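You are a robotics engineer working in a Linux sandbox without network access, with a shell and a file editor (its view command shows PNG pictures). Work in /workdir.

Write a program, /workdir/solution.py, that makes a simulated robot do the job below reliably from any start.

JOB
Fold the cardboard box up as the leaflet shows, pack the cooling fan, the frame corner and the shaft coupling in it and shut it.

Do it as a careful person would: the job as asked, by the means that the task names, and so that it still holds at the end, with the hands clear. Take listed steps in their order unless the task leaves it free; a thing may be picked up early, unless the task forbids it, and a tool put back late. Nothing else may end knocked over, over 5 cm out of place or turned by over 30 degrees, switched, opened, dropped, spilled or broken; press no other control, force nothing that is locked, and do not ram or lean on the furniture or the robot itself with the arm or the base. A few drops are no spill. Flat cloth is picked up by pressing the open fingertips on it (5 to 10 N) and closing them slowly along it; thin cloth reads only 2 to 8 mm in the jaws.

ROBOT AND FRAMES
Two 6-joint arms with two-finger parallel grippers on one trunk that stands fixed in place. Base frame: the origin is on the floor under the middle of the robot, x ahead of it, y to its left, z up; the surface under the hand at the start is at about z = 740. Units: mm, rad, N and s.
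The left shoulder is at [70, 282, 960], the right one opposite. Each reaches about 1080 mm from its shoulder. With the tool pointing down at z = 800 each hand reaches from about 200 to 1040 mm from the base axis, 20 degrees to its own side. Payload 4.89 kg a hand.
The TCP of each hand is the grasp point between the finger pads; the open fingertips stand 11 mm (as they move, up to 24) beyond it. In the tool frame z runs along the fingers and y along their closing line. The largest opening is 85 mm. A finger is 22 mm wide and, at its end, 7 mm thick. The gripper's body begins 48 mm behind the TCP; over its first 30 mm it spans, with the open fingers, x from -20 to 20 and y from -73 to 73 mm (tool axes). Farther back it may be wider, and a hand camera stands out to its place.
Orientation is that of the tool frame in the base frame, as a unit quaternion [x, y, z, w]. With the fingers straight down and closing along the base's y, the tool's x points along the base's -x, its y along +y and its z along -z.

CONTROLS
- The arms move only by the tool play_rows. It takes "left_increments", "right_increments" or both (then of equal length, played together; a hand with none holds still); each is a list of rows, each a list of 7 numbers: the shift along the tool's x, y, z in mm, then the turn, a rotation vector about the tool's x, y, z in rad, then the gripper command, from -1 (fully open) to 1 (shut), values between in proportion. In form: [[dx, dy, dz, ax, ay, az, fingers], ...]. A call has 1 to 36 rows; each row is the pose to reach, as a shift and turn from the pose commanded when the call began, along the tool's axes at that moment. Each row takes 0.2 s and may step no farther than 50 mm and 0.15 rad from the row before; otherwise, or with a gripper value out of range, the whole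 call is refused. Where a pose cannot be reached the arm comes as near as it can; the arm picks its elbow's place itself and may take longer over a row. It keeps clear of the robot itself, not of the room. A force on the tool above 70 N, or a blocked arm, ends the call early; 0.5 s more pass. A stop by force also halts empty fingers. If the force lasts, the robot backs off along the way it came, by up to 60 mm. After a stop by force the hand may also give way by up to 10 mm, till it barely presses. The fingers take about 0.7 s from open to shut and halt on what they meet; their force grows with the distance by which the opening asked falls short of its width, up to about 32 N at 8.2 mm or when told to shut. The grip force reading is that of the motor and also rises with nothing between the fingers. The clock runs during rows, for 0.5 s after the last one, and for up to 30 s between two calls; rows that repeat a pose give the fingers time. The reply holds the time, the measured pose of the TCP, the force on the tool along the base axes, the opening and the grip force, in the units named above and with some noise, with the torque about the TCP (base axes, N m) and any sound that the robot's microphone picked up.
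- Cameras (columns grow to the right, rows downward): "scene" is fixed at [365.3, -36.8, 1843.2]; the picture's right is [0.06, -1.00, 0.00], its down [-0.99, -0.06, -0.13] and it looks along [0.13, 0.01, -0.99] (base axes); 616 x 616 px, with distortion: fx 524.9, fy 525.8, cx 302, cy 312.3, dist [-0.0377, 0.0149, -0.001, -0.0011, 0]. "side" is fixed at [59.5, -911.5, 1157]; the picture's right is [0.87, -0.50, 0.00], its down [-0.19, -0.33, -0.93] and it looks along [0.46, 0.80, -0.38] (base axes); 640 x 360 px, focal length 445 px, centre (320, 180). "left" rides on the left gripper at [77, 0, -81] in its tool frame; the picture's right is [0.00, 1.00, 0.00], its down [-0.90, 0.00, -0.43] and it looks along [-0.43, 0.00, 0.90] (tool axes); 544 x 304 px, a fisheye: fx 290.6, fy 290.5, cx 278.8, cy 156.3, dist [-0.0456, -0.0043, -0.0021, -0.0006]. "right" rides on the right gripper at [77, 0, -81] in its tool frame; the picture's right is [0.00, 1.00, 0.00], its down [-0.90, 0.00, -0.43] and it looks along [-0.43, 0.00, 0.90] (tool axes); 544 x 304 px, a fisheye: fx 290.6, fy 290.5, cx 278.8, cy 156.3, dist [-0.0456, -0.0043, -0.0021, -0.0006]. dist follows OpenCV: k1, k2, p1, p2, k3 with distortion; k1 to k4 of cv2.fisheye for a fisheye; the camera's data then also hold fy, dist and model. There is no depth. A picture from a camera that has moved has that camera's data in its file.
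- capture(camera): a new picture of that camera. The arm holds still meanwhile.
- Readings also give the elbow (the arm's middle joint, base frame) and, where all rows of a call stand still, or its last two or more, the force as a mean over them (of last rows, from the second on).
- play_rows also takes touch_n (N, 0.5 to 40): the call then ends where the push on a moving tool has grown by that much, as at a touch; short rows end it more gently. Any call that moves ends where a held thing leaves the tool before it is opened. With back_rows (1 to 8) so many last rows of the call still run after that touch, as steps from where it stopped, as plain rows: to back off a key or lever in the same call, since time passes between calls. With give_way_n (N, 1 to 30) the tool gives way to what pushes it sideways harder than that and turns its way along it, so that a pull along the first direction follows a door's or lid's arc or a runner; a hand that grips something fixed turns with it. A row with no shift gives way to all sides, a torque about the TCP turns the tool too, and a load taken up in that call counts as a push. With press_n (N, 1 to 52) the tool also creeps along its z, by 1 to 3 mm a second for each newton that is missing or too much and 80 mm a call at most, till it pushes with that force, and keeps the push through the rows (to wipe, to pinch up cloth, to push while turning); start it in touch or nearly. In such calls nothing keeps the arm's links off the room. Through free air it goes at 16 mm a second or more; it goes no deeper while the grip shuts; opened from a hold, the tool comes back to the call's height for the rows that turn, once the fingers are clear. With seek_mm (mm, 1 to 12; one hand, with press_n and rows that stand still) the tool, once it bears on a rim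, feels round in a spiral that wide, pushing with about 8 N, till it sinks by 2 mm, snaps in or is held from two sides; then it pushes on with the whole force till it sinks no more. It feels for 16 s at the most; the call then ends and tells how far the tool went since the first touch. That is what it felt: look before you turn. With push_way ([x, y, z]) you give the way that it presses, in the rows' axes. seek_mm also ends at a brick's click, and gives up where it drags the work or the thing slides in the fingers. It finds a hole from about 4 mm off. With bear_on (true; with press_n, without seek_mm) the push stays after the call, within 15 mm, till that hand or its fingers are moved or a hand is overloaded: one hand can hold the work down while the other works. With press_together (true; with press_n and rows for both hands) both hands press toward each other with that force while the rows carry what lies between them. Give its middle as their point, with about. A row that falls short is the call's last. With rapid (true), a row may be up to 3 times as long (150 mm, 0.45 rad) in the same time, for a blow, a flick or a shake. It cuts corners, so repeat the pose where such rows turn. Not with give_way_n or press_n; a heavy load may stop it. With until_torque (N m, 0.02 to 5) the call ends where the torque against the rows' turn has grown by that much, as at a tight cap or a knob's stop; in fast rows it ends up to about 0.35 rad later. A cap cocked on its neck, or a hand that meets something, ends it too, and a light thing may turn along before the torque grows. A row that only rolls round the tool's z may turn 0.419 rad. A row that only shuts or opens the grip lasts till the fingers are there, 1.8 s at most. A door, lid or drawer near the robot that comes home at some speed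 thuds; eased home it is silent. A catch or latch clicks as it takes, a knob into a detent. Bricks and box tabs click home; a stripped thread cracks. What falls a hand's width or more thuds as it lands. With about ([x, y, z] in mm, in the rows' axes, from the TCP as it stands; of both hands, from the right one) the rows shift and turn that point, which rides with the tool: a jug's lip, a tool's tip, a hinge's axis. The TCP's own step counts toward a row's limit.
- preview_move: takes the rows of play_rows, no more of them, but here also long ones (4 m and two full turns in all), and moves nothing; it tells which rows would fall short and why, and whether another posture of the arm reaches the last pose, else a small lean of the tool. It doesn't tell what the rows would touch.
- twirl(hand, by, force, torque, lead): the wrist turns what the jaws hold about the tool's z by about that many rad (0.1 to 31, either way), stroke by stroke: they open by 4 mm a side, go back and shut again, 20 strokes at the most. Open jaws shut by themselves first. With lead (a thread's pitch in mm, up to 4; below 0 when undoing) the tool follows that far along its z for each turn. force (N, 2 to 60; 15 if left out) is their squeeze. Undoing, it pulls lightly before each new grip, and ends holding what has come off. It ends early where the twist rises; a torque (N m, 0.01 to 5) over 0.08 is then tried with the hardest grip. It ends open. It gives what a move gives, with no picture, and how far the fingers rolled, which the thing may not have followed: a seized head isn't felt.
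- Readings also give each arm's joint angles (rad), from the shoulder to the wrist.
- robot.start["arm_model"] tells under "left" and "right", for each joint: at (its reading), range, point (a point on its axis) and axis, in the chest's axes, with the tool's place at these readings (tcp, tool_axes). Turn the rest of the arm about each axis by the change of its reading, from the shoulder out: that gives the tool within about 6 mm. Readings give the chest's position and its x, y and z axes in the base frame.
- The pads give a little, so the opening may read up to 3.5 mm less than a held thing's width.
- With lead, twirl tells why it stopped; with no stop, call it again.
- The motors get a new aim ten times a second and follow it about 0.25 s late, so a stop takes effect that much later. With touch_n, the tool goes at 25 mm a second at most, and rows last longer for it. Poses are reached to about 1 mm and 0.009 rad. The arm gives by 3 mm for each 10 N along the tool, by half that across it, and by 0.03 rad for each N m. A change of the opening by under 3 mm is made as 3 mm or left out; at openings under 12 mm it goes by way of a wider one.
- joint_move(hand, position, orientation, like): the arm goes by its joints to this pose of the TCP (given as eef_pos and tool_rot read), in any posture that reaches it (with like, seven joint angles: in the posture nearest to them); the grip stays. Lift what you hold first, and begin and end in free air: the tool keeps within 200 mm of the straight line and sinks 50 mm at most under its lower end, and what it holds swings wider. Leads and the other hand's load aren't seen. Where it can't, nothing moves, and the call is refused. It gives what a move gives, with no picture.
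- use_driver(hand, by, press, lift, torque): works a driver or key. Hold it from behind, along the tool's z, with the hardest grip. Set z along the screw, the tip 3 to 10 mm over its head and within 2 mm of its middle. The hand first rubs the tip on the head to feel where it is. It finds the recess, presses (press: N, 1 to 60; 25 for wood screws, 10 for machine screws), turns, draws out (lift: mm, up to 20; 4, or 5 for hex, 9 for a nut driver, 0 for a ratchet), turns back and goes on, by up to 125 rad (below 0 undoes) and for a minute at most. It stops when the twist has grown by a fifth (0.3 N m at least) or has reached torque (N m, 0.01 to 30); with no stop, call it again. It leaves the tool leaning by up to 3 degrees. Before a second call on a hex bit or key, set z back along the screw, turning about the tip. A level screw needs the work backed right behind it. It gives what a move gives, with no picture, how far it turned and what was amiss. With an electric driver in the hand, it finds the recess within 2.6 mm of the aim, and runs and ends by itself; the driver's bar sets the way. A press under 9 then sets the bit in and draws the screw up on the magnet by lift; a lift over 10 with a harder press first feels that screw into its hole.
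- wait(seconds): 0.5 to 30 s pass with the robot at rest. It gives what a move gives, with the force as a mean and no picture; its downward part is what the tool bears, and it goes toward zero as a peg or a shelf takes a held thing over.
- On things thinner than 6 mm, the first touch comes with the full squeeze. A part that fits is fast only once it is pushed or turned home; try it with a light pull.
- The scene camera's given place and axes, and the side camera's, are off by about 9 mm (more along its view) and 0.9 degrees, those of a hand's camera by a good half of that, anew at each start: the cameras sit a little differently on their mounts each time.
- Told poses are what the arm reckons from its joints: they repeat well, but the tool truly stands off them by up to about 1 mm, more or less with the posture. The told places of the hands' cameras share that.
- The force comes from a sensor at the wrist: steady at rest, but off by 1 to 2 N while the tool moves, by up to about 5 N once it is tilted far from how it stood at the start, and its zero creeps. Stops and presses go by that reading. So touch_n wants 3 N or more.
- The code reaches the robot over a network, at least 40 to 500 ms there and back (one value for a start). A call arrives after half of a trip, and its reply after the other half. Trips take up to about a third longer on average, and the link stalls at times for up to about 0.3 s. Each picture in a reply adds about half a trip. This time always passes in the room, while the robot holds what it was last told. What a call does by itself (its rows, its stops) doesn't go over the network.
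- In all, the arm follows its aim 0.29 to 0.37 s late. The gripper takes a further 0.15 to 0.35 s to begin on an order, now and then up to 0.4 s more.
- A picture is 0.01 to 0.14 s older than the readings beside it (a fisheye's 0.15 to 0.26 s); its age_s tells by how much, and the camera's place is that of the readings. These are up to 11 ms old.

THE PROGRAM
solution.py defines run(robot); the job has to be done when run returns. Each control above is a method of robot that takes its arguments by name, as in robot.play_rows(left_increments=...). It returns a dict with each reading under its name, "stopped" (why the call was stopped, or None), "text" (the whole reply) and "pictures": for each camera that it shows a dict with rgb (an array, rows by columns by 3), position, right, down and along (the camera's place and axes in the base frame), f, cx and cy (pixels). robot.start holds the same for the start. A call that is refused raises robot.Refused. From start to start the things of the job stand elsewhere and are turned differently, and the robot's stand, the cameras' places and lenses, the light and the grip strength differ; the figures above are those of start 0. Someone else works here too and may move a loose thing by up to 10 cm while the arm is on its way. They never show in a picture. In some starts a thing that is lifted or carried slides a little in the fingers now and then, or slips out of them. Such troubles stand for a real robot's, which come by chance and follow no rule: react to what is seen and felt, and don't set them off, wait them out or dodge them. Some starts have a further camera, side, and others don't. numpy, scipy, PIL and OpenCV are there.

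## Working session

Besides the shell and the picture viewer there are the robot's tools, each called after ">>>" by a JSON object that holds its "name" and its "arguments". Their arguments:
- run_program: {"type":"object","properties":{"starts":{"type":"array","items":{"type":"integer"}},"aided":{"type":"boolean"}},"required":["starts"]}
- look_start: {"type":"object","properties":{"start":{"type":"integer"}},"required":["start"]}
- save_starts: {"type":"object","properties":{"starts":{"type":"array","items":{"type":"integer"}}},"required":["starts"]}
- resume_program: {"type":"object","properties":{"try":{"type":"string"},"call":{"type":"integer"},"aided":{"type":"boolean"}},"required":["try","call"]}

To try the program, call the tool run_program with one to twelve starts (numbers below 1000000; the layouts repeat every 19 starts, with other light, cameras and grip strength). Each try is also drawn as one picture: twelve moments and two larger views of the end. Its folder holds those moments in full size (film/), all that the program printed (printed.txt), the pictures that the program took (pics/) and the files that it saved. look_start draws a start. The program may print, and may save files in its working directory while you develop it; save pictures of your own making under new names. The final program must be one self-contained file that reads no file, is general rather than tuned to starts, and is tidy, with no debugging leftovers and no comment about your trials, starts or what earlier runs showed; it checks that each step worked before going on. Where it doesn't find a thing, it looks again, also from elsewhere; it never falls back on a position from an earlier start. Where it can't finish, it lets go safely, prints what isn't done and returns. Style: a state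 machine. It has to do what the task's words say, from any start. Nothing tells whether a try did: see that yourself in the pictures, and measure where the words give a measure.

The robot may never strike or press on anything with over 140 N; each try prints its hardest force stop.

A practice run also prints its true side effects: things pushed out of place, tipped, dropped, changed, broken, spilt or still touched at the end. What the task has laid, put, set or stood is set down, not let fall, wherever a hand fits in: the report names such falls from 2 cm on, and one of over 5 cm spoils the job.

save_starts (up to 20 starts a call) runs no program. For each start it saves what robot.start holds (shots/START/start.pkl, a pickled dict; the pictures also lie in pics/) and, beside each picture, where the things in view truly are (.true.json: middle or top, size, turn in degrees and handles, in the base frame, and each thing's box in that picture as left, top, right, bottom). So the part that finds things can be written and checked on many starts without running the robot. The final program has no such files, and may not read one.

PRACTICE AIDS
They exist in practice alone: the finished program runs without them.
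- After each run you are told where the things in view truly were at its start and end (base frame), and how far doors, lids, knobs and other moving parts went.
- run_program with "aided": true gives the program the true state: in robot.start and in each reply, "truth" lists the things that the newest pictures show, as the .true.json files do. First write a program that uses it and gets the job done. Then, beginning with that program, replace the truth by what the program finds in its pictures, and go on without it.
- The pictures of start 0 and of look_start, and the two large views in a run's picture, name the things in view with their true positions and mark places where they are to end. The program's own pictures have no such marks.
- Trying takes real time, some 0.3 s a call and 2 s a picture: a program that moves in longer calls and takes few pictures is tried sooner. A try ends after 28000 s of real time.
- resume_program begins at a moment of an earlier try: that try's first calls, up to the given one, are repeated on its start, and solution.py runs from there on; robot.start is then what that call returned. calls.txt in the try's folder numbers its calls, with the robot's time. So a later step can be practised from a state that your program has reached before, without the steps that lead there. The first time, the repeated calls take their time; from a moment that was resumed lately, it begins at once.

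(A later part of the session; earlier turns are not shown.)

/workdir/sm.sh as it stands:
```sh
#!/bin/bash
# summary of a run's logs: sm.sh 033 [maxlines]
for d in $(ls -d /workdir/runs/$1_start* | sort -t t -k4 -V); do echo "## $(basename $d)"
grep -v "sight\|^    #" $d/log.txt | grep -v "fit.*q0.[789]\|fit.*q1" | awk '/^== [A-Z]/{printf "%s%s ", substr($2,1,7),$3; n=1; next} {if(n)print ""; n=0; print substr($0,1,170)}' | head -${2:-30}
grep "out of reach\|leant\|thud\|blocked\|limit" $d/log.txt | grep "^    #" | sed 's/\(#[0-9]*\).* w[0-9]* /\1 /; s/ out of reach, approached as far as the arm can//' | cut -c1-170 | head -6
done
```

```bash
cd /workdir && cut -c1-170 $(ls -d runs/* | tail -1)/log.txt | awk '/== NEAR_WING/{p=1} p' | head -75;  ./sm.sh 045
```

```text
== NEAR_WING #43 431s pics 7 
    #44 436s L [  0.3 -81.   94. ] F[ 0.4 -0.7 -0.2] w0   tilt 30
    #45 438s L [-40.9  90.4 234.9] F[-0.1  0.3 -0.9] w85   tilt 30
  #47 438s fit l+r q0.75 [78. 72.] [ 456.1 -214.6   -1.2] moved [-0.6  3.  -0.1] err [ 0.1 11.4 -0.2] {'far front ear': 85}  0.2s
  plan NEAR_WING from [ 456.1 -214.6   -1.2] margin [-99.7] to [440.   65.4   0. ] work [28.3] body [59.] 1 previews 0.5s
    #49 443s R [ 448.6 -613.7  235.4] F[ 0.   0.4 -1. ] w85   tilt 30
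    #50 445s L [ -0.3  38.8 144.3] F[0.6 0.4 0. ] w40   tilt 30
    #51 447s L [  0.2  38.7 111.6] F[ 0.1 -0.2 -0.1] w40   tilt 30
    #52 450s L [  0.2  38.5 111.6] F[-0.1 -0.2 -0.2] w10  inner=87 tilt 30
    #53 452s L [ 0.4 77.5 36.4] F[ 0.  -0.8  2.9] w10   
    #54 456s L [-22.7 357.6  36.6] F[-0.4 -0.1  1.7] w10   
    #55 458s L [  1.   77.8 110.4] F[ 0.1 -0.1 -0.4] w35  rim=92 
    #56 462s L [-39.5  89.7 234.8] F[ 0.3 -0.7 -0.2] w85 R [ -41.4 -255.2  233.5] F[ 0.  -0.7 -0.5] w85   
  #58 462s fit l+r q0.77 [76. 77.] [442.5  65.5  -0.3] moved [ 2.5  0.1 -0.3] err [ 2.5  0.5 -0.3]   0.2s
    #59 466s L [   0.3 -133.2   72.1] F[-0.5  0.2  0.4] w0   
    #60 470s L [  -0.2 -168.4   16.8] F[-0.7 -0.5  0.6] w0   tilt 24
    #61 472s L [  -0.6 -169.3    4. ] F[-0.3 -1.3  1.7] w0 stopped in row 10 (left hand): touch  tilt 30
    #62 474s L [  -0.5 -169.3    2.6] F[-13.2   6.7  45.3] w0   tilt 30
  #63 474s fit r q0.73 [73.] [441.4  64.5   0.2] moved [-1.1 -1.   0.5] err [ 1.4 11.5  0.2] {'far wing': 95}  0.1s
  #63 474s fit r q0.73 [73.] [441.6  64.4   0.1] moved [-0.9  2.9  0.4] err [ 1.6 11.4  0.1] {'far wing': 95}  0.2s
    #64 480s R [-129.9 -232.9   49.3] F[-0.1  0.3  0.2] w30   tilt 31
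    #65 482s R [-131.2 -232.    10.4] F[ 0.1 -0.1  0. ] w30   tilt 31
    #66 484s R [-130.7 -231.6    2.9] F[ 0.1 -0.  -0.3] w30 stopped in row 6 (right hand): touch  tilt 30
    #67 486s R [-122.5 -232.1    2.8] F[-14.8   0.7   3.7] w32   tilt 30
    #68 488s R [-114.6 -232.5   27.1] F[-11.3  -0.6   2. ] w32  N.lid wing=31 tilt 31
    #69 489s R [-128.2 -232.    18.4] F[ 0.2 -0.7  0.1] w30  N.lid wing=10 tilt 31
    #70 491s R [-120.1 -232.4    7.8] F[-10.3   0.5   1.3] w32   tilt 31
    #71 499s R [ -89.  -232.3   90.3] F[ 0.2  0.3 -0.8] w30  N.lid wing=93 tilt 31
    #72 504s R [ -39.3 -254.9  234.9] F[-0.3  0.7 -1.2] w85   tilt 31
  #73 504s fit r q0.58 [58.] [442.8  63.2   0.3] moved [ 1.2 -1.2  0.2] err [ 0.8 11.2  0.3] {'far wing': 95}  0.2s
  #73 504s fit r q0.57 [57.] [442.8  62.8   0.2] moved [-2.8  2.4  0.1] err [ 0.8 10.8  0.2] {'far wing': 95}  0.2s
== STAND #73 504s pics 13 
    #74 508s L [ -1.6 -80.4 100.6] F[ 0.1 -1.3 -0.8] w0   tilt 30
    #75 510s L [-40.4  89.7 235.6] F[-0.2 -0.8 -0.7] w85   tilt 30
  #77 510s fit l+r q0.76 [72. 80.] [442.5  64.6   0.2] moved [-0.2  1.4 -0. ] err [ 1.5 10.6  0.2] {'far front ear': 86, 'far wing': 95}  0.2s
    #78 514s R [ 448.7 -335.3  234.7] F[ 0.1  0.6 -0.5] w85   tilt 30
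    #79 517s L [  0.1  39.2 144.7] F[ 0.1 -1.4 -0.3] w40   tilt 30
    #80 519s L [  0.2  38.8 111.4] F[ 1.3 -0.7 -0.7] w40   tilt 30
    #81 521s L [ -0.1  38.2 110.6] F[ 0.4 -0.8 -0.2] w10  inner=89 tilt 30
    #82 524s L [ 0.3 77.7 35.6] F[ 1.2 -0.6  1.3] w10   
    #83 527s L [ 0.5 77.6 35.5] F[-1.6  0.7  6.2] w10   
    #84 530s L [  0.6  78.  109.6] F[-0.6 -0.1 -0.2] w35  rim=90 
    #85 533s L [-39.4  89.6 235.3] F[ 0.1 -0.5 -1.1] w85 R [ -40.  -255.1  235.2] F[-0.4 -0.4 -0.5] w85   
  #87 533s fit l+r q0.69 [66. 71.] [444.5  63.9  -0. ] moved [ 2.  -0.7 -0.3] err [ 2.5 -0.1 -1. ]   0.2s
  #87 533s fit l+r q0.69 [66. 71.] [444.5  63.9  -0. ] moved [ 2.  -0.7 -0.3] err [ 2.5 -0.1 -1. ]   0.2s
  #87 533s fit l+r q0.27 [24. 31.] [442.9  93.5   1.4] moved [ 4.4 -7.1 -1.8] err [ 0.9 29.5  0.4] {'front': 96, 'flap': 61}  0.3s
== PACK #87 533s pics 17 
    #88 536s L [477.7 290.5 155.3] F[ 0.4 -1.   0.1] w85   
  sight cooling fan left 0.88 [543.9 266.6] -27 err [ 0.9 -0.4] yaw -118.0
    #90 538s L [497.3 266.7 154.8] F[-0.1 -0.3 -0.9] w85   
  sight cooling fan left 0.90 [543.9 266.6] -27 err [ 0.9 -0.4] yaw -118.0
    #92 541s L [ 0.4 -0.4 56.3] F[ 0.1  0.  -0.3] w66   
    #93 543s L [ 0.2 -0.5 16.1] F[ 0.5  0.3 -0.7] w66   
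    #94 545s L [ 0.1 -0.1  8.2] F[-0.3  0.6  0.6] w66 stopped in row 7 (left hand): touch  
    #95 547s L [-0.  -0.1 10.4] F[-0.  -0.6 -1.4] w48   
    #96 550s L [-0.2 -0.2 11. ] F[-0.4 -0.4 -1.3] w40   
    #97 551s L [-0.5  0.1 75.3] F[ 0.4 -0.9 -0.7] w40   
    #98 554s L [48.8 -3.9 76.1] F[-0.   0.5 -0.8] w40   
  #99 554s fit r q0.72 [72.] [445.7  64.6  -0.4] moved [ 1.2  0.7 -0.4] err [ 3.7  0.6 -1.4]   0.1s
  #99 554s fit r q0.71 [71.] [445.7  64.5  -0.4] moved [1.1 4.6 2.6] err [ 3.7  0.5 -1.4]   0.2s
    #100 558s L [49.  -4.1 17.8] F[ 0.  -0.9 -0.9] w40   
    #101 561s L [49.2 -4.1  5.7] F[ 0.2 -0.7  1.2] w40 stopped in row 9 (left hand): touch  
    #102 563s L [49.2 -4.1  8.2] F[ 0.  -0.4  0.1] w55   
    #103 565s L [ 49.4  -4.1 109.7] F[ 0.  -0.1  0.3] w55   
    #104 567s L [395.4  64.5 170.5] F[-0.4  0.1 -0.5] w85   
== PACK #105 567s pics 21 
    #106 570s L [428.2 314.5 155.2] F[-0.4 -0.9 -0.2] w85   
  sight frame corner left 0.70 [473.4 314.6] -42 err [ 1.4 -0.4] yaw -132.0
    #108 574s L [-0.4 -0.  55.3] F[ 0.3 -0.2  0. ] w68   
    #109 576s L [ 0.7 -0.5 16. ] F[ 0.3 -0.7 -0.1] w68   
    #110 578s L [ 0.7 -0.5  8.1] F[-0.7 -1.8  0.9] w68 stopped in row 7 (left hand): touch  
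    #111 580s L [-0.   0.1 10.5] F[-0.1 -0.1 -0.5] w50   
    #112 582s L [ 0.5 -0.5 13.1] F[-0.4  0.4  1.1] w6 stopped in row 6 (left hand): the held thing left the tool  
    #113 583s L [ 0.5 -0.2 12.7] F[-0.3 -2.3 10.1] w6   
PACK: the frame corner is not in the left hand
## 045_start9
FAR_WIN#0 FLAP#32 NEAR_WI#43 
  plan NEAR_WING from [ 456.1 -214.6   -1.2] margin [-99.7] to [440.   65.4   0. ] work [28.3] body [59.] 1 previews 0.5s
  #73 504s fit r q0.58 [58.] [442.8  63.2   0.3] moved [ 1.2 -1.2  0.2] err [ 0.8 11.2  0.3] {'far wing': 95}  0.2s
  #73 504s fit r q0.57 [57.] [442.8  62.8   0.2] moved [-2.8  2.4  0.1] err [ 0.8 10.8  0.2] {'far wing': 95}  0.2s
STAND#73 
  #87 533s fit l+r q0.69 [66. 71.] [444.5  63.9  -0. ] moved [ 2.  -0.7 -0.3] err [ 2.5 -0.1 -1. ]   0.2s
  #87 533s fit l+r q0.69 [66. 71.] [444.5  63.9  -0. ] moved [ 2.  -0.7 -0.3] err [ 2.5 -0.1 -1. ]   0.2s
  #87 533s fit l+r q0.27 [24. 31.] [442.9  93.5   1.4] moved [ 4.4 -7.1 -1.8] err [ 0.9 29.5  0.4] {'front': 96, 'flap': 61}  0.3s
PACK#87 PACK#105 
PACK: the frame corner is not in the left hand
PACK#117 PACK#133 
  #143 643s fit r q0.69 [69.] [443.3  64.5   0.4] moved [-1.6  3.5  3.5] err [ 1.3  0.5 -0.6]   0.2s
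SHUT#149 
  #153 658s fit l+r q0.69 [64. 73.] [444.6  64.    0. ] moved [ 1.4 -0.2 -0.4] err [ 2.6  0.  -1. ]   0.2s
  #153 658s fit l+r q0.69 [64. 73.] [444.6  64.    0. ] moved [ 1.4 -0.2 -0.4] err [ 2.6  0.  -1. ]   0.2s
  #166 693s fit l+r q0.45 [50. 39.] [447.2  52.8  -0.1] moved [  2.6 -11.3  -0.1] err [  5.2 -17.2  -0.1] {'far side': 94, 'front': 69}  0.3s
  #166 693s fit l+r q0.41 [50. 31.] [447.1  53.1  -0. ] moved [  2.5 -19.   -3. ] err [  5.1 -16.9  -0. ] {'far side': 94, 'front': 70}  0.3s
  #168 693s fit l+r q0.44 [49. 40.] [447.2  52.9  -0.1] moved [  2.6 -11.1  -0.1] err [  5.2 -17.1  -0.1] {'far side': 94, 'front': 69, 'back': 84}  0.3s
  #168 693s fit l+r q0.43 [51. 34.] [447.2  53.   -0. ] moved [  2.6 -19.   -3.1] err [  5.2 -17.   -0. ] {'far side': 94, 'front': 69}  0.3s
  #172 698s fit l+r q0.06 [5. 8.] [421.2  64.  -48. ] moved [12.6 -4.1 -3. ] err [-20.8  -6.  -48. ]   0.2s
  #172 698s fit l+r q0.44 [42. 46.] [454.5  46.  -89.9] moved [ -6.1  -2.1 -14.9] err [ 12.5 -24.  -89.9] {'back': 84}  0.3s
  #176 703s fit l+r q0.40 [39. 42.] [444.7  81.3   0.4] moved [  8.1 -22.8   0.4] err [ 2.7 11.3  0.4] {'front': 96}  0.3s
  #176 703s fit l+r q0.46 [51. 41.] [444.5  69.9   0.2] moved [-0.1  5.9 -2.8] err [ 2.5 -0.1  0.2] {'flap': 84}  0.3s
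SHUT: the box can't be made out
  #181 709s fit l+r q0.42 [63. 28.] [446.7  83.4   0. ] moved [ 14.1 -16.6  -3. ] err [ 4.7 13.4  0. ] {'far side': 94, 'back': 84, 'lid': 97}  0.3s
  #181 709s fit l+r q0.43 [60. 31.] [446.9  83.2  -0. ] moved [-1.7  7.1 -0.1] err [ 4.9 13.2 -0. ] {'far side': 94, 'back': 84, 'lid': 97}  0.2s
  #183 709s fit l+r q0.44 [64. 31.] [447.   83.7  -0. ] moved [ 14.4 -16.4  -3. ] err [ 5.  13.7 -0. ] {'far side': 94, 'back': 83, 'lid': 98}  0.3s
  #183 709s fit l+r q0.44 [64. 31.] [447.1  83.1   0.1] moved [-1.5  7.1  0. ] err [ 5.1 13.1  0.1] {'far side': 94, 'back': 84, 'lid': 97}  0.2s
  #186 709s fit l+r q0.40 [62. 26.] [446.6  83.    0.3] moved [ 18.1 -17.   -2.7] err [ 4.6 13.   0.3] {'far side': 94, 'lid': 96}  0.3s
  #186 709s fit l+r q0.45 [64. 33.] [446.7  83.4   0. ] moved [-1.9  7.4 -0. ] err [ 4.7 13.4  0. ] {'far side': 94, 'back': 84, 'lid': 97}  0.2s
```

```bash
cd /workdir && cut -c1-190 runs/045_start9/log.txt | awk '/== SHUT/{p=1} p' | grep -v " fit " | head -40; ls runs/045_start9/pics | grep png | tr '\n' ' '
```

```text
== SHUT #149 656s pics 30 
    #151 658s L [-39.9  89.4 235.4] F[ 0.5  0.2 -0.1] w85   
    #154 663s L [  0.1 104.9  64.4] F[-0.1 -0.3  0.6] w60 R [   0.  -305.4   90.1] F[-1.8 -1.8 -0.8] w0   
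    #155 666s L [ 0.5 93.5 43.2] F[-0.4 -0.6 -0.9] w60 R [   0.2 -192.4   37.7] F[-0.9 -2.5 -1.4] w0  back=34 
    #156 672s R [  1.1 -59.4  65.1] F[-0.5 -3.3  0. ] w69  back=90 F.back ear=90 N.back ear=90 lid=53 
    #157 674s L [ -0.2  91.5 137.6] F[-0.9  3.6 -1.5] w60  lid=49 lid flap=60 
    #158 677s L [ -0.2  82.2 110. ] F[ 1.   2.3 -1. ] w60 R [  1.  -59.4  66.4] F[ 0.9 -3.6  7.1] w68  lid=52 lid flap=89 
    #159 679s L [-0.1 72.2 94.3] F[ 0.6  2.2 -0.9] w60 R [  0.8 -58.7  65.2] F[ 1.1 -2.2  6.8] w68  lid=55 lid flap=107 
    #160 682s L [-0.4 72.4 80.3] F[ 1.1  2.  -2.2] w60 R [  0.7 -56.9  63.4] F[-2.2 -3.5  9.7] w66  lid=60 lid flap=111 
    #161 684s L [-0.1 76.7 64.2] F[-0.7  1.4 -1.1] w60 R [  1.  -55.7  58.1] F[-2.1 -2.   4.7] w65  lid=70 lid flap=109 
    #162 685s L [  0.  100.   70.1] F[-0.  -0.1  0. ] w60  lid=72 lid flap=70 
    #163 689s R [  0.5 -61.4  57.2] F[ 0.2 -0.  -0.5] w80  lid=78 lid flap=56 
    #164 693s L [-39.5  89.9 280.1] F[ 0.3 -0.9 -0.9] w85 R [ -40.  -254.9  279.6] F[-0.2  0.3 -1.1] w85  N.back ear=87 lid=43 
    #170 698s L [-40.   90.  280.4] F[-0.4 -0.7  0.3] w85 R [  83.4 -131.7  279.9] F[ 0.4 -0.2 -0.6] w85  back=50 
    #174 703s L [-40.4  89.9 280. ] F[ 1.   0.2 -0.8] w85 R [ -39.4 -254.9  280. ] F[-0.4  0.6 -0.4] w85  F.back ear=87 
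SHUT: the box can't be made out
    #178 707s L [-31.   96.  329.9] F[-0.2 -0.7 -1. ] w85 R [ -48.8 -248.8  329.7] F[ 0.2  0.5 -1. ] w85   
    #179 709s L [-40.5  90.3 279.8] F[-0.1  0.1  0.1] w85 R [ -40.  -255.5  280.1] F[-0.3  0.1 -0.1] w85   
While letting go: the box can't be made out
== SHUT #190 709s pics 54 
SHUT: the box can't be made out
    #203 722s L [-36.1  89.9 330.2] F[-0.2  0.  -0.4] w85 R [ -36.1 -255.1  330.6] F[ 0.   0.3 -1.2] w85   
    #204 724s L [-39.9  89.6 280. ] F[ 0.4 -0.6  0.4] w85 R [ -40.2 -255.3  279.5] F[ 0.   0.3 -0.5] w85   
While letting go: the box can't be made out
== SHUT #215 724s pics 76 
SHUT: the box can't be made out
    #228 738s L [-35.4  91.6 330. ] F[-0.5  0.1 -1.3] w85 R [ -53.5 -253.   329.7] F[ 0.   0.2 -1.7] w85   
    #229 739s L [-39.9  89.7 280. ] F[-0.1 -0.2  0.6] w85 R [ -40.  -254.8  280.6] F[-0.1  0.6 -0.2] w85   
    #235 743s R [ -39.8 -254.9  279.4] F[ 0.3  0.3 -0.8] w85   
While letting go: the box can't be made out
== SHUT #241 743s pics 98 
SHUT: the box can't be made out
    #254 754s L [-41.2  85.  330.2] F[-0.8  0.4 -0.6] w85 R [ -40.1 -255.   329.3] F[ 0.1  0.2 -1.5] w85   
    #255 756s L [-40.   90.6 279.5] F[ 0.2 -0.  -0.4] w85 R [ -39.9 -254.8  280.4] F[ 0.   0.2 -0.6] w85   
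While letting go: the box can't be made out
== SHUT #266 756s pics 120 
SHUT: the box can't be made out
    #279 770s L [-39.2  92.9 329.9] F[-0.1 -0.1 -0.3] w85 R [ -57.4 -252.3  330. ] F[-0.1  0.  -0.8] w85   
    #280 772s L [-40.3  90.1 280. ] F[ 0.1 -0.1  0.3] w85 R [ -39.6 -255.5  280. ] F[-0.2  0.  -0.4] w85   
While letting go: the box can't be made out
171_left.png 175_left.png 176_right.png 188_left.png 189_right.png 196_right.png 207_right.png 219_right.png 222_left.png 223_right.png 234_left.png 235_right.png 240_right.png 251_right.png 255_left.png 256_right.png 265_left.png 266_right.png 269_left.png 271_left.png 279_right.png 286_left.png 288_left.png 297_left.png 298_right.png 300_left.png 309_right.png 315_left.png 317_left.png 326_right.png 332_left.png 335_left.png 336_right.png 349_left.png 350_right.png 351_left.png 352_right.png 353_scene.png 355_left.png 356_right.png 357_scene.png 359_left.png 360_right.png 361_scene.png 364_left.png 365_right.png 366_left.png 367_right.png 368_scene.png 369_left.png 370_right.png 371_scene.png 372_left.png 373_right.png 374_scene.png 376_left.png 377_right.png 378_left.png 379_right.png 380_scene.png 381_left.png 382_right.png 383_scene.png 384_left.png 385_right.png 386_scene.png 389_left.png 390_right.png 391_left.png 392_right.png 393_scene.png 394_left.png 395_right.png 396_scene.png 397_left.png 398_right.png 399_scene.png 401_left.png 402_right.png 403_left.png 404_right.png 405_scene.png 406_left.png 407_right.png 408_scene.png 409_left.png 410_right.png 411_scene.png 414_left.png 415_right.png 416_left.png 417_right.png 418_scene.png 420_left.png 421_right.png 422_scene.png 423_left.png 424_right.png 425_scene.png 427_left.png 428_right.png 429_left.png 430_right.png 431_scene.png 432_left.png 433_right.png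 434_scene.png 435_left.png 436_right.png 437_scene.png 440_left.png 441_right.png 442_left.png 443_right.png 444_scene.png 445_left.png 446_right.png 447_scene.png 448_left.png 449_right.png 450_scene.png 452_left.png 453_right.png 454_left.png 455_right.png 456_scene.png 457_left.png 458_right.png 459_scene.png 460_left.png 461_right.png 462_scene.png 465_left.png 466_right.png 467_left.png 468_right.png 469_scene.png 470_left.png 471_right.png 472_scene.png 473_left.png 474_right.png 475_scene.png 
```

View /workdir/runs/045_start9/film.png

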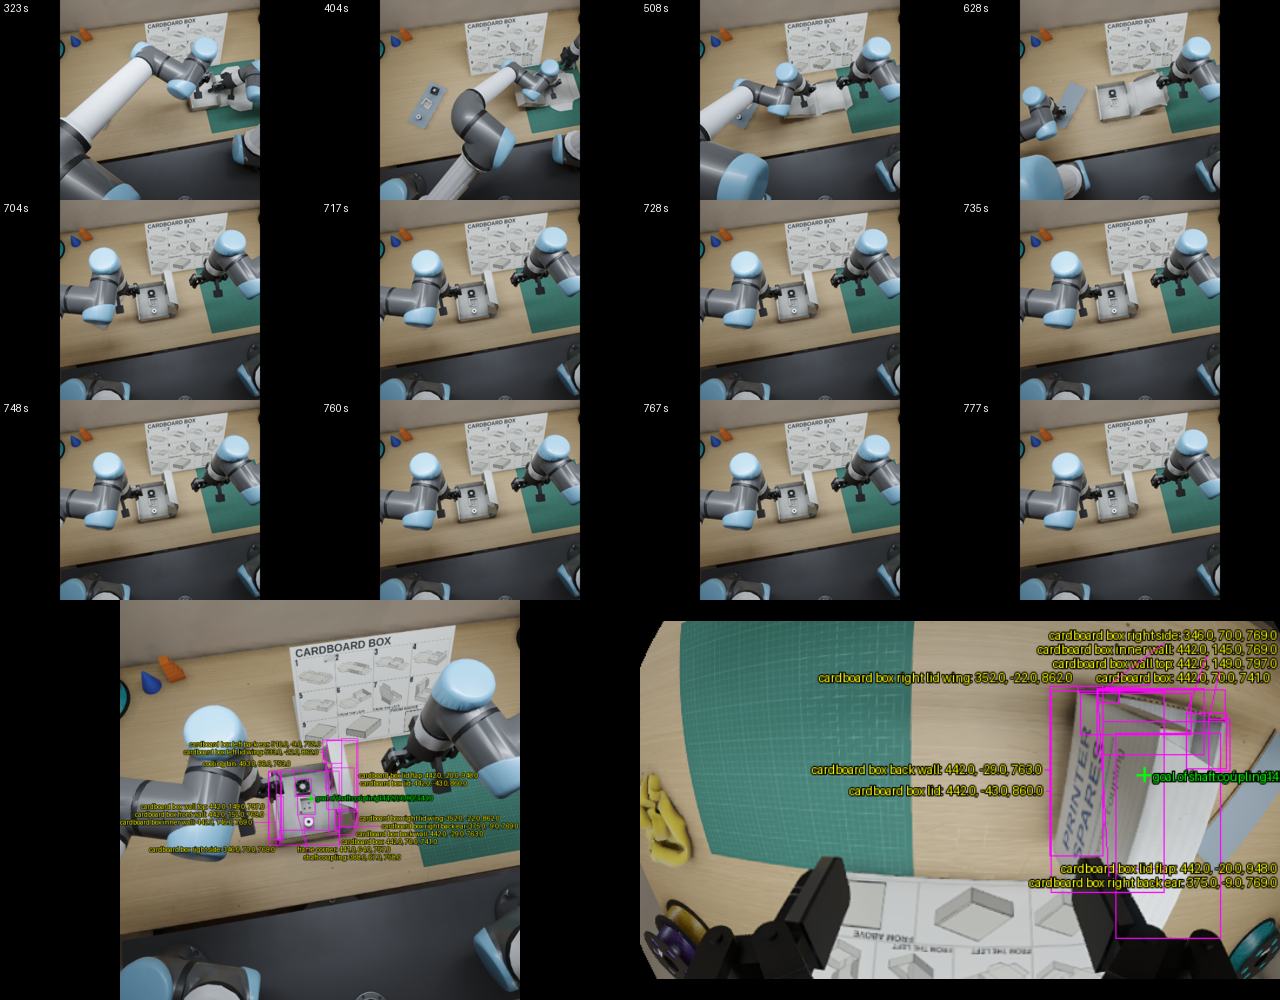

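```bash
cd /workdir && cut -c1-190 runs/038_start9/log.txt | awk '/== SHUT/{p=1} p' | head -30; grep -n "" runs/045_start9/calls.txt | sed -n '285,305p' | cut -c1-150; grep -l "cup_pose\|def cup" dev/*.py; for r in 02*; do :; done; grep -l "lid flap=1[01]" runs/*/log.txt runs/*/printed.txt
```

```text
== SHUT #67 600s pics 14 
    #69 602s L [-40.4  90.1 234.7] F[ 0.2 -0.5 -0.3] w85  
  #71 602s fit l+r q0.72 [68. 75.] [440.1  63.7  -0.1] moved [ 1.5  0.7 -0.5] err [ 1.1  0.7 -0.1]   0.2s
  #71 602s fit l+r q0.72 [68. 75.] [440.1  63.7  -0.1] moved [ 1.5  0.7 -0.5] err [ 1.1  0.7 -0.1]   0.2s
    #72 607s L [  0.1 104.6  65. ] F[-0.6 -0.1  0.1] w60 R [  -0.2 -305.2   89.9] F[-1.  -1.4 -0.6] w0  
    #73 610s L [ 0.1 93.4 42.4] F[-0.3 -0.3  0.1] w60 R [  -0.4 -188.6   48.4] F[-1.4 -1.8 -0.6] w0  
    #74 616s R [ -0.8 -59.5  63.2] F[-1.2 -3.2  0. ] w69  back=90 lid=55 F.back ear=90 N.back ear=90
    #75 618s L [ -0.1  89.9 136.6] F[-0.4  0.1 -0.8] w60  
    #76 620s L [ -0.3  81.7 109. ] F[0.3 1.2 0.8] w60 R [ -0.8 -58.6  62.2] F[-0.5 -1.8 -0.5] w69  back=88 lid=61 lid flap=75
    #77 623s L [-0.4 72.2 93.9] F[-0.7  1.5  0.4] w60 R [ -0.8 -58.8  61.6] F[-0.1 -2.   0.1] w69  back=87 lid=65 lid flap=97
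    #78 625s L [-0.4 72.9 80.5] F[ 0.5  2.6 -0.8] w60 R [ -0.6 -57.6  59.4] F[-2.1 -3.9  2.8] w66  lid=70 lid flap=103
    #79 628s L [-0.1 77.3 63.5] F[-1.3  2.2 -0.8] w60 R [ -0.8 -56.4  55.7] F[-1.3 -3.   3.7] w64  lid=77 lid flap=99
    #80 629s L [-0.1 99.8 69.2] F[-0.6 -0.4 -0.4] w60  lid flap=94
    #81 631s R [ -0.8 -55.   48.5] F[ 0.1 -1.4  0.9] w60 stopped in row 5 (right hand): the held thing left the tool lid=91 lid flap=88
    #82 633s R [  0.1 -62.1  55.1] F[ 0.2  0.6 -0.8] w80  
    #83 637s L [-40.7  90.5 279.8] F[ 0.   0.  -1.3] w85 R [ -40.6 -255.9  279. ] F[ 0.1  0.5 -1. ] w85  
  #85 637s fit l+r q0.79 [93. 66.] [441.4  66.7  -0.5] moved [ 1.2  3.1 -0.5] err [ 3.4  0.7 -0.5] {'lid': 94}  0.2s
The box is folded, packed and shut.
== end #85 637s pics 18 {}
285:285 655.8 s capture
286:286 656.0 s preview_move
287:287 658.1 s play_rows
288:288 658.2 s capture
289:289 658.4 s capture
290:290 663.3 s play_rows
291:291 665.8 s play_rows
292:292 671.6 s play_rows
293:293 674.0 s play_rows
294:294 676.6 s play_rows
295:295 679.3 s play_rows
296:296 681.5 s play_rows
297:297 683.8 s play_rows
298:298 685.4 s play_rows
299:299 688.8 s play_rows
300:300 692.9 s play_rows
301:301 693.0 s capture
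302:302 693.2 s capture
303:303 694.2 s capture
304:304 694.5 s capture
305:305 695.5 s capture
dev/e8.py
dev/e9.py
dev/lib.py
runs/033_start8/log.txt
runs/033_start9/log.txt
runs/038_start9/log.txt
runs/045_start9/log.txt
```

```bash
cd /workdir && cut -c1-190 runs/045_start9/log.txt | awk '/== PACK #105/{p=1} /== SHUT/{p=0} p' | head -60; grep "frame corner" -A9 runs/038_start9/log.txt | head -24 | cut -c1-150; python3 - <<'E'
from PIL import Image
ims=[Image.open(f'runs/045_start9/pics/{n}_left.png').crop((190,90,370,230)).resize((720,560),Image.LANCZOS) for n in (243 if 0 else 240,)] if 0 else None
E
ls runs/045_start9/pics | grep "^2[345].*left.png"
```

```text
== PACK #105 567s pics 21 
    #106 570s L [428.2 314.5 155.2] F[-0.4 -0.9 -0.2] w85   
  sight frame corner left 0.70 [473.4 314.6] -42 err [ 1.4 -0.4] yaw -132.0
    #108 574s L [-0.4 -0.  55.3] F[ 0.3 -0.2  0. ] w68   
    #109 576s L [ 0.7 -0.5 16. ] F[ 0.3 -0.7 -0.1] w68   
    #110 578s L [ 0.7 -0.5  8.1] F[-0.7 -1.8  0.9] w68 stopped in row 7 (left hand): touch  
    #111 580s L [-0.   0.1 10.5] F[-0.1 -0.1 -0.5] w50   
    #112 582s L [ 0.5 -0.5 13.1] F[-0.4  0.4  1.1] w6 stopped in row 6 (left hand): the held thing left the tool  
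    #113 583s L [ 0.5 -0.2 12.7] F[-0.3 -2.3 10.1] w6   
PACK: the frame corner is not in the left hand
    #114 587s L [ 25.7 250.  126.1] F[ 0.3  0.  -0.7] w22 R [ -40.4 -255.4  285. ] F[-0.1  0.6 -0.9] w85   
    #115 590s L [-38.5  90.1 235.3] F[-0.1 -0.2 -0.5] w85 R [ -39.7 -255.2  235.1] F[0.4 0.1 0. ] w85   
  #117 590s fit l+r q0.70 [67. 72.] [444.6  64.1   0. ] moved [-1.1 -0.5  0.4] err [ 2.6  0.1 -1. ]   0.2s
  #117 590s fit l+r q0.72 [68. 76.] [444.5  64.2   0. ] moved [ 2.8 -0.4  0.4] err [ 2.5  0.2 -1. ]   0.2s
== PACK #117 590s pics 24 
    #118 593s L [426.2 314.3 154.6] F[-0.1 -0.4 -0.2] w85   
  sight frame corner left 0.70 [461.4 301.1] -42 err [1.4 0.1] yaw -132.0
    #120 596s L [ 0.   0.5 56.2] F[ 0.5 -0.8  0.2] w68   
    #121 599s L [-0.   0.4 15.8] F[ 0.  -0.5 -0.9] w68   
    #122 600s L [-0.   0.3  8.1] F[ 0.9 -1.   0.6] w68 stopped in row 6 (left hand): touch  
    #123 602s L [ 0.3  0.1 10.4] F[-0.5 -0.  -1.3] w50   
    #124 605s L [ 0.2 -0.3 11.3] F[ 0.2 -0.2 -2.1] w42   
    #125 606s L [ 0.1 -0.5 75.4] F[ 0.5 -0.7 -1.4] w42   
    #126 610s L [-2.8 -4.7 75.3] F[-0.4 -0.5 -0.5] w42   
  #127 610s fit r q0.71 [71.] [444.9  65.   -0.1] moved [ 0.4  0.8 -0.1] err [ 2.9  1.  -1.1]   0.1s
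  #127 610s fit r q0.70 [70.] [445.2  65.2  -0.2] moved [0.7 5.  2.8] err [ 3.2  1.2 -1.2]   0.2s
    #128 614s L [-2.2 -4.6 17.1] F[-0.5 -0.7 -0.7] w42   
    #129 616s L [-2.4 -4.7  5.8] F[-0.7 -0.1  1.1] w42 stopped in row 8 (left hand): touch  
    #130 619s L [-2.5 -4.7  8.4] F[-0.8  0.1 -0.3] w57   
    #131 620s L [ -2.2  -3.7 110.4] F[-0.7 -0.1 -0.4] w57   
    #132 622s L [393.7  64.8 169.5] F[ 0.6 -0.5 -0.9] w85   
== PACK #133 622s pics 27 
    #134 626s L [357.2 362.5 156.1] F[-0.3 -0.9 -0.4] w85   
  sight shaft coupling left 0.85 [404.4 362.6] 0 err [ 2.4 -0.4] yaw -124.0
    #136 628s L [-0.8  0.9 55.7] F[-0.9 -0.5 -0.5] w51   
    #137 630s L [-0.1 -0.2 15.7] F[-0.4 -0.6  0.3] w51   
    #138 632s L [ 0.6 -0.   8.1] F[ 0.4 -0.4  0.6] w51 stopped in row 7 (left hand): touch  
    #139 634s L [ 0.5 -0.  10.1] F[ 0.3 -0.7 -0.6] w33   
    #140 637s L [ 0.5 -0.   9.4] F[-0.2 -0.8 -0.3] w25   
    #141 639s L [-0.4 -0.3 73.8] F[ 0.1 -0.6 -1. ] w25   
    #142 643s L [-53.4  -4.7  73. ] F[ 0.1  0.  -0.5] w25   
  #143 643s fit r q0.71 [71.] [443.2  64.3   0.5] moved [-1.7 -0.7  0.6] err [ 1.2  0.3 -0.5]   0.1s
  #143 643s fit r q0.69 [69.] [443.3  64.5   0.4] moved [-1.6  3.5  3.5] err [ 1.3  0.5 -0.6]   0.2s
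    #144 646s L [-53.   -4.5  15.5] F[-0.5  0.2 -0.3] w25   
    #145 649s L [-53.1  -4.3   4.4] F[ 0.   0.1 -0.4] w25 stopped in row 8 (left hand): touch  
    #146 651s L [-53.1  -4.3   5.6] F[ 0.2  0.3 -0.4] w38   
    #147 653s L [-52.2  -4.4 110.1] F[ 0.4 -0.3 -1. ] w38   
    #148 656s L [391.8  64.4 169.6] F[-0.5 -0.4  0.5] w85   
  sight frame corner left 0.70 [473.4 314.6] -42 err [ 1.4 -0.4] yaw -132.0
    #38 541s L [ 0.3  0.5 56. ] F[ 0.2  0.1 -0.2] w68  
    #39 544s L [-0.4 -0.  16. ] F[-0.2 -0.1 -0.1] w68  
    #40 546s L [-0.6 -0.   8. ] F[ 0.1 -0.3  1.3] w68 stopped in row 7 (left hand): touch 
    #41 548s L [ 0.7  0.3 10.4] F[-0.3 -0.8 -0.9] w50  
    #42 550s L [ 0.6 -0.1 11. ] F[ 0.4 -0.6 -0.2] w42  
    #43 552s L [ 0.4 -0.2 76.1] F[-0.1  0.1 -0.7] w42  
    #44 555s L [-1.7 -5.  75.8] F[0.3 0.  0.3] w42  
  #45 555s fit r q0.76 [76.] [438.7  62.8   0.4] moved [-2.3 -0.6  0.8] err [-0.3 -0.2  0.4]   0.1s
    #46 559s L [-2.1 -4.4 18.2] F[ 0.2 -0.2 -1.3] w42  
234_left.png
255_left.png
```

```bash
cd /workdir && ls runs/045_start9/pics/*left.png | sed 's/.*\///' | tr '\n' ' ' | cut -c1-300; grep -n "capture" runs/045_start9/calls.txt | sed -n '22,60p' | cut -d: -f2 | awk '{printf "%s ", $1}'; cat tmp/m.py
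```

```text
171_left.png 175_left.png 188_left.png 222_left.png 234_left.png 255_left.png 265_left.png 269_left.png 271_left.png 286_left.png 288_left.png 297_left.png 300_left.png 315_left.png 317_left.png 332_left.png 335_left.png 349_left.png 351_left.png 355_left.png 359_left.png 364_left.png 366_left.png 3
98 110 113 123 136 140 141 151 152 158 168 179 182 183 193 194 199 209 212 213 222 223 225 227 235 241 243 252 253 255 263 269 271 279 285 288 289 301 302 import sys,cv2,numpy as np,glob
run=sys.argv[1]; cols=int(sys.argv[2]); z=float(sys.argv[3])
ims=[]
for n in sys.argv[4:]:
    f=glob.glob(f'/workdir/runs/{run}*/pics/{n}_*.png')[0]
    im=cv2.resize(cv2.imread(f)[::-1,::-1],None,fx=z,fy=z,interpolation=cv2.INTER_CUBIC); cv2.putText(im,f.split('/')[-1],(5,18),0,.55,(0,255,255),1); ims.append(im)
while len(ims)%cols: ims.append(ims[0]*0)
cv2.imwrite('/workdir/tmp/a.png',np.vstack([np.hstack(ims[i:i+cols]) for i in range(0,len(ims),cols)]))
```

```bash
cd /workdir && python3 - <<'E'
from PIL import Image
ns=['269_left','271_left','286_left','297_left']
W=Image.new('RGB',(1440,1120))
for i,n in enumerate(ns):
    W.paste(Image.open(f'runs/045_start9/pics/{n}.png').crop((160,40,400,226)).resize((720,560),Image.LANCZOS),((i%2)*720,(i//2)*560))
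W.save('tmp/a.png')
E
```

```text
(no output)
```

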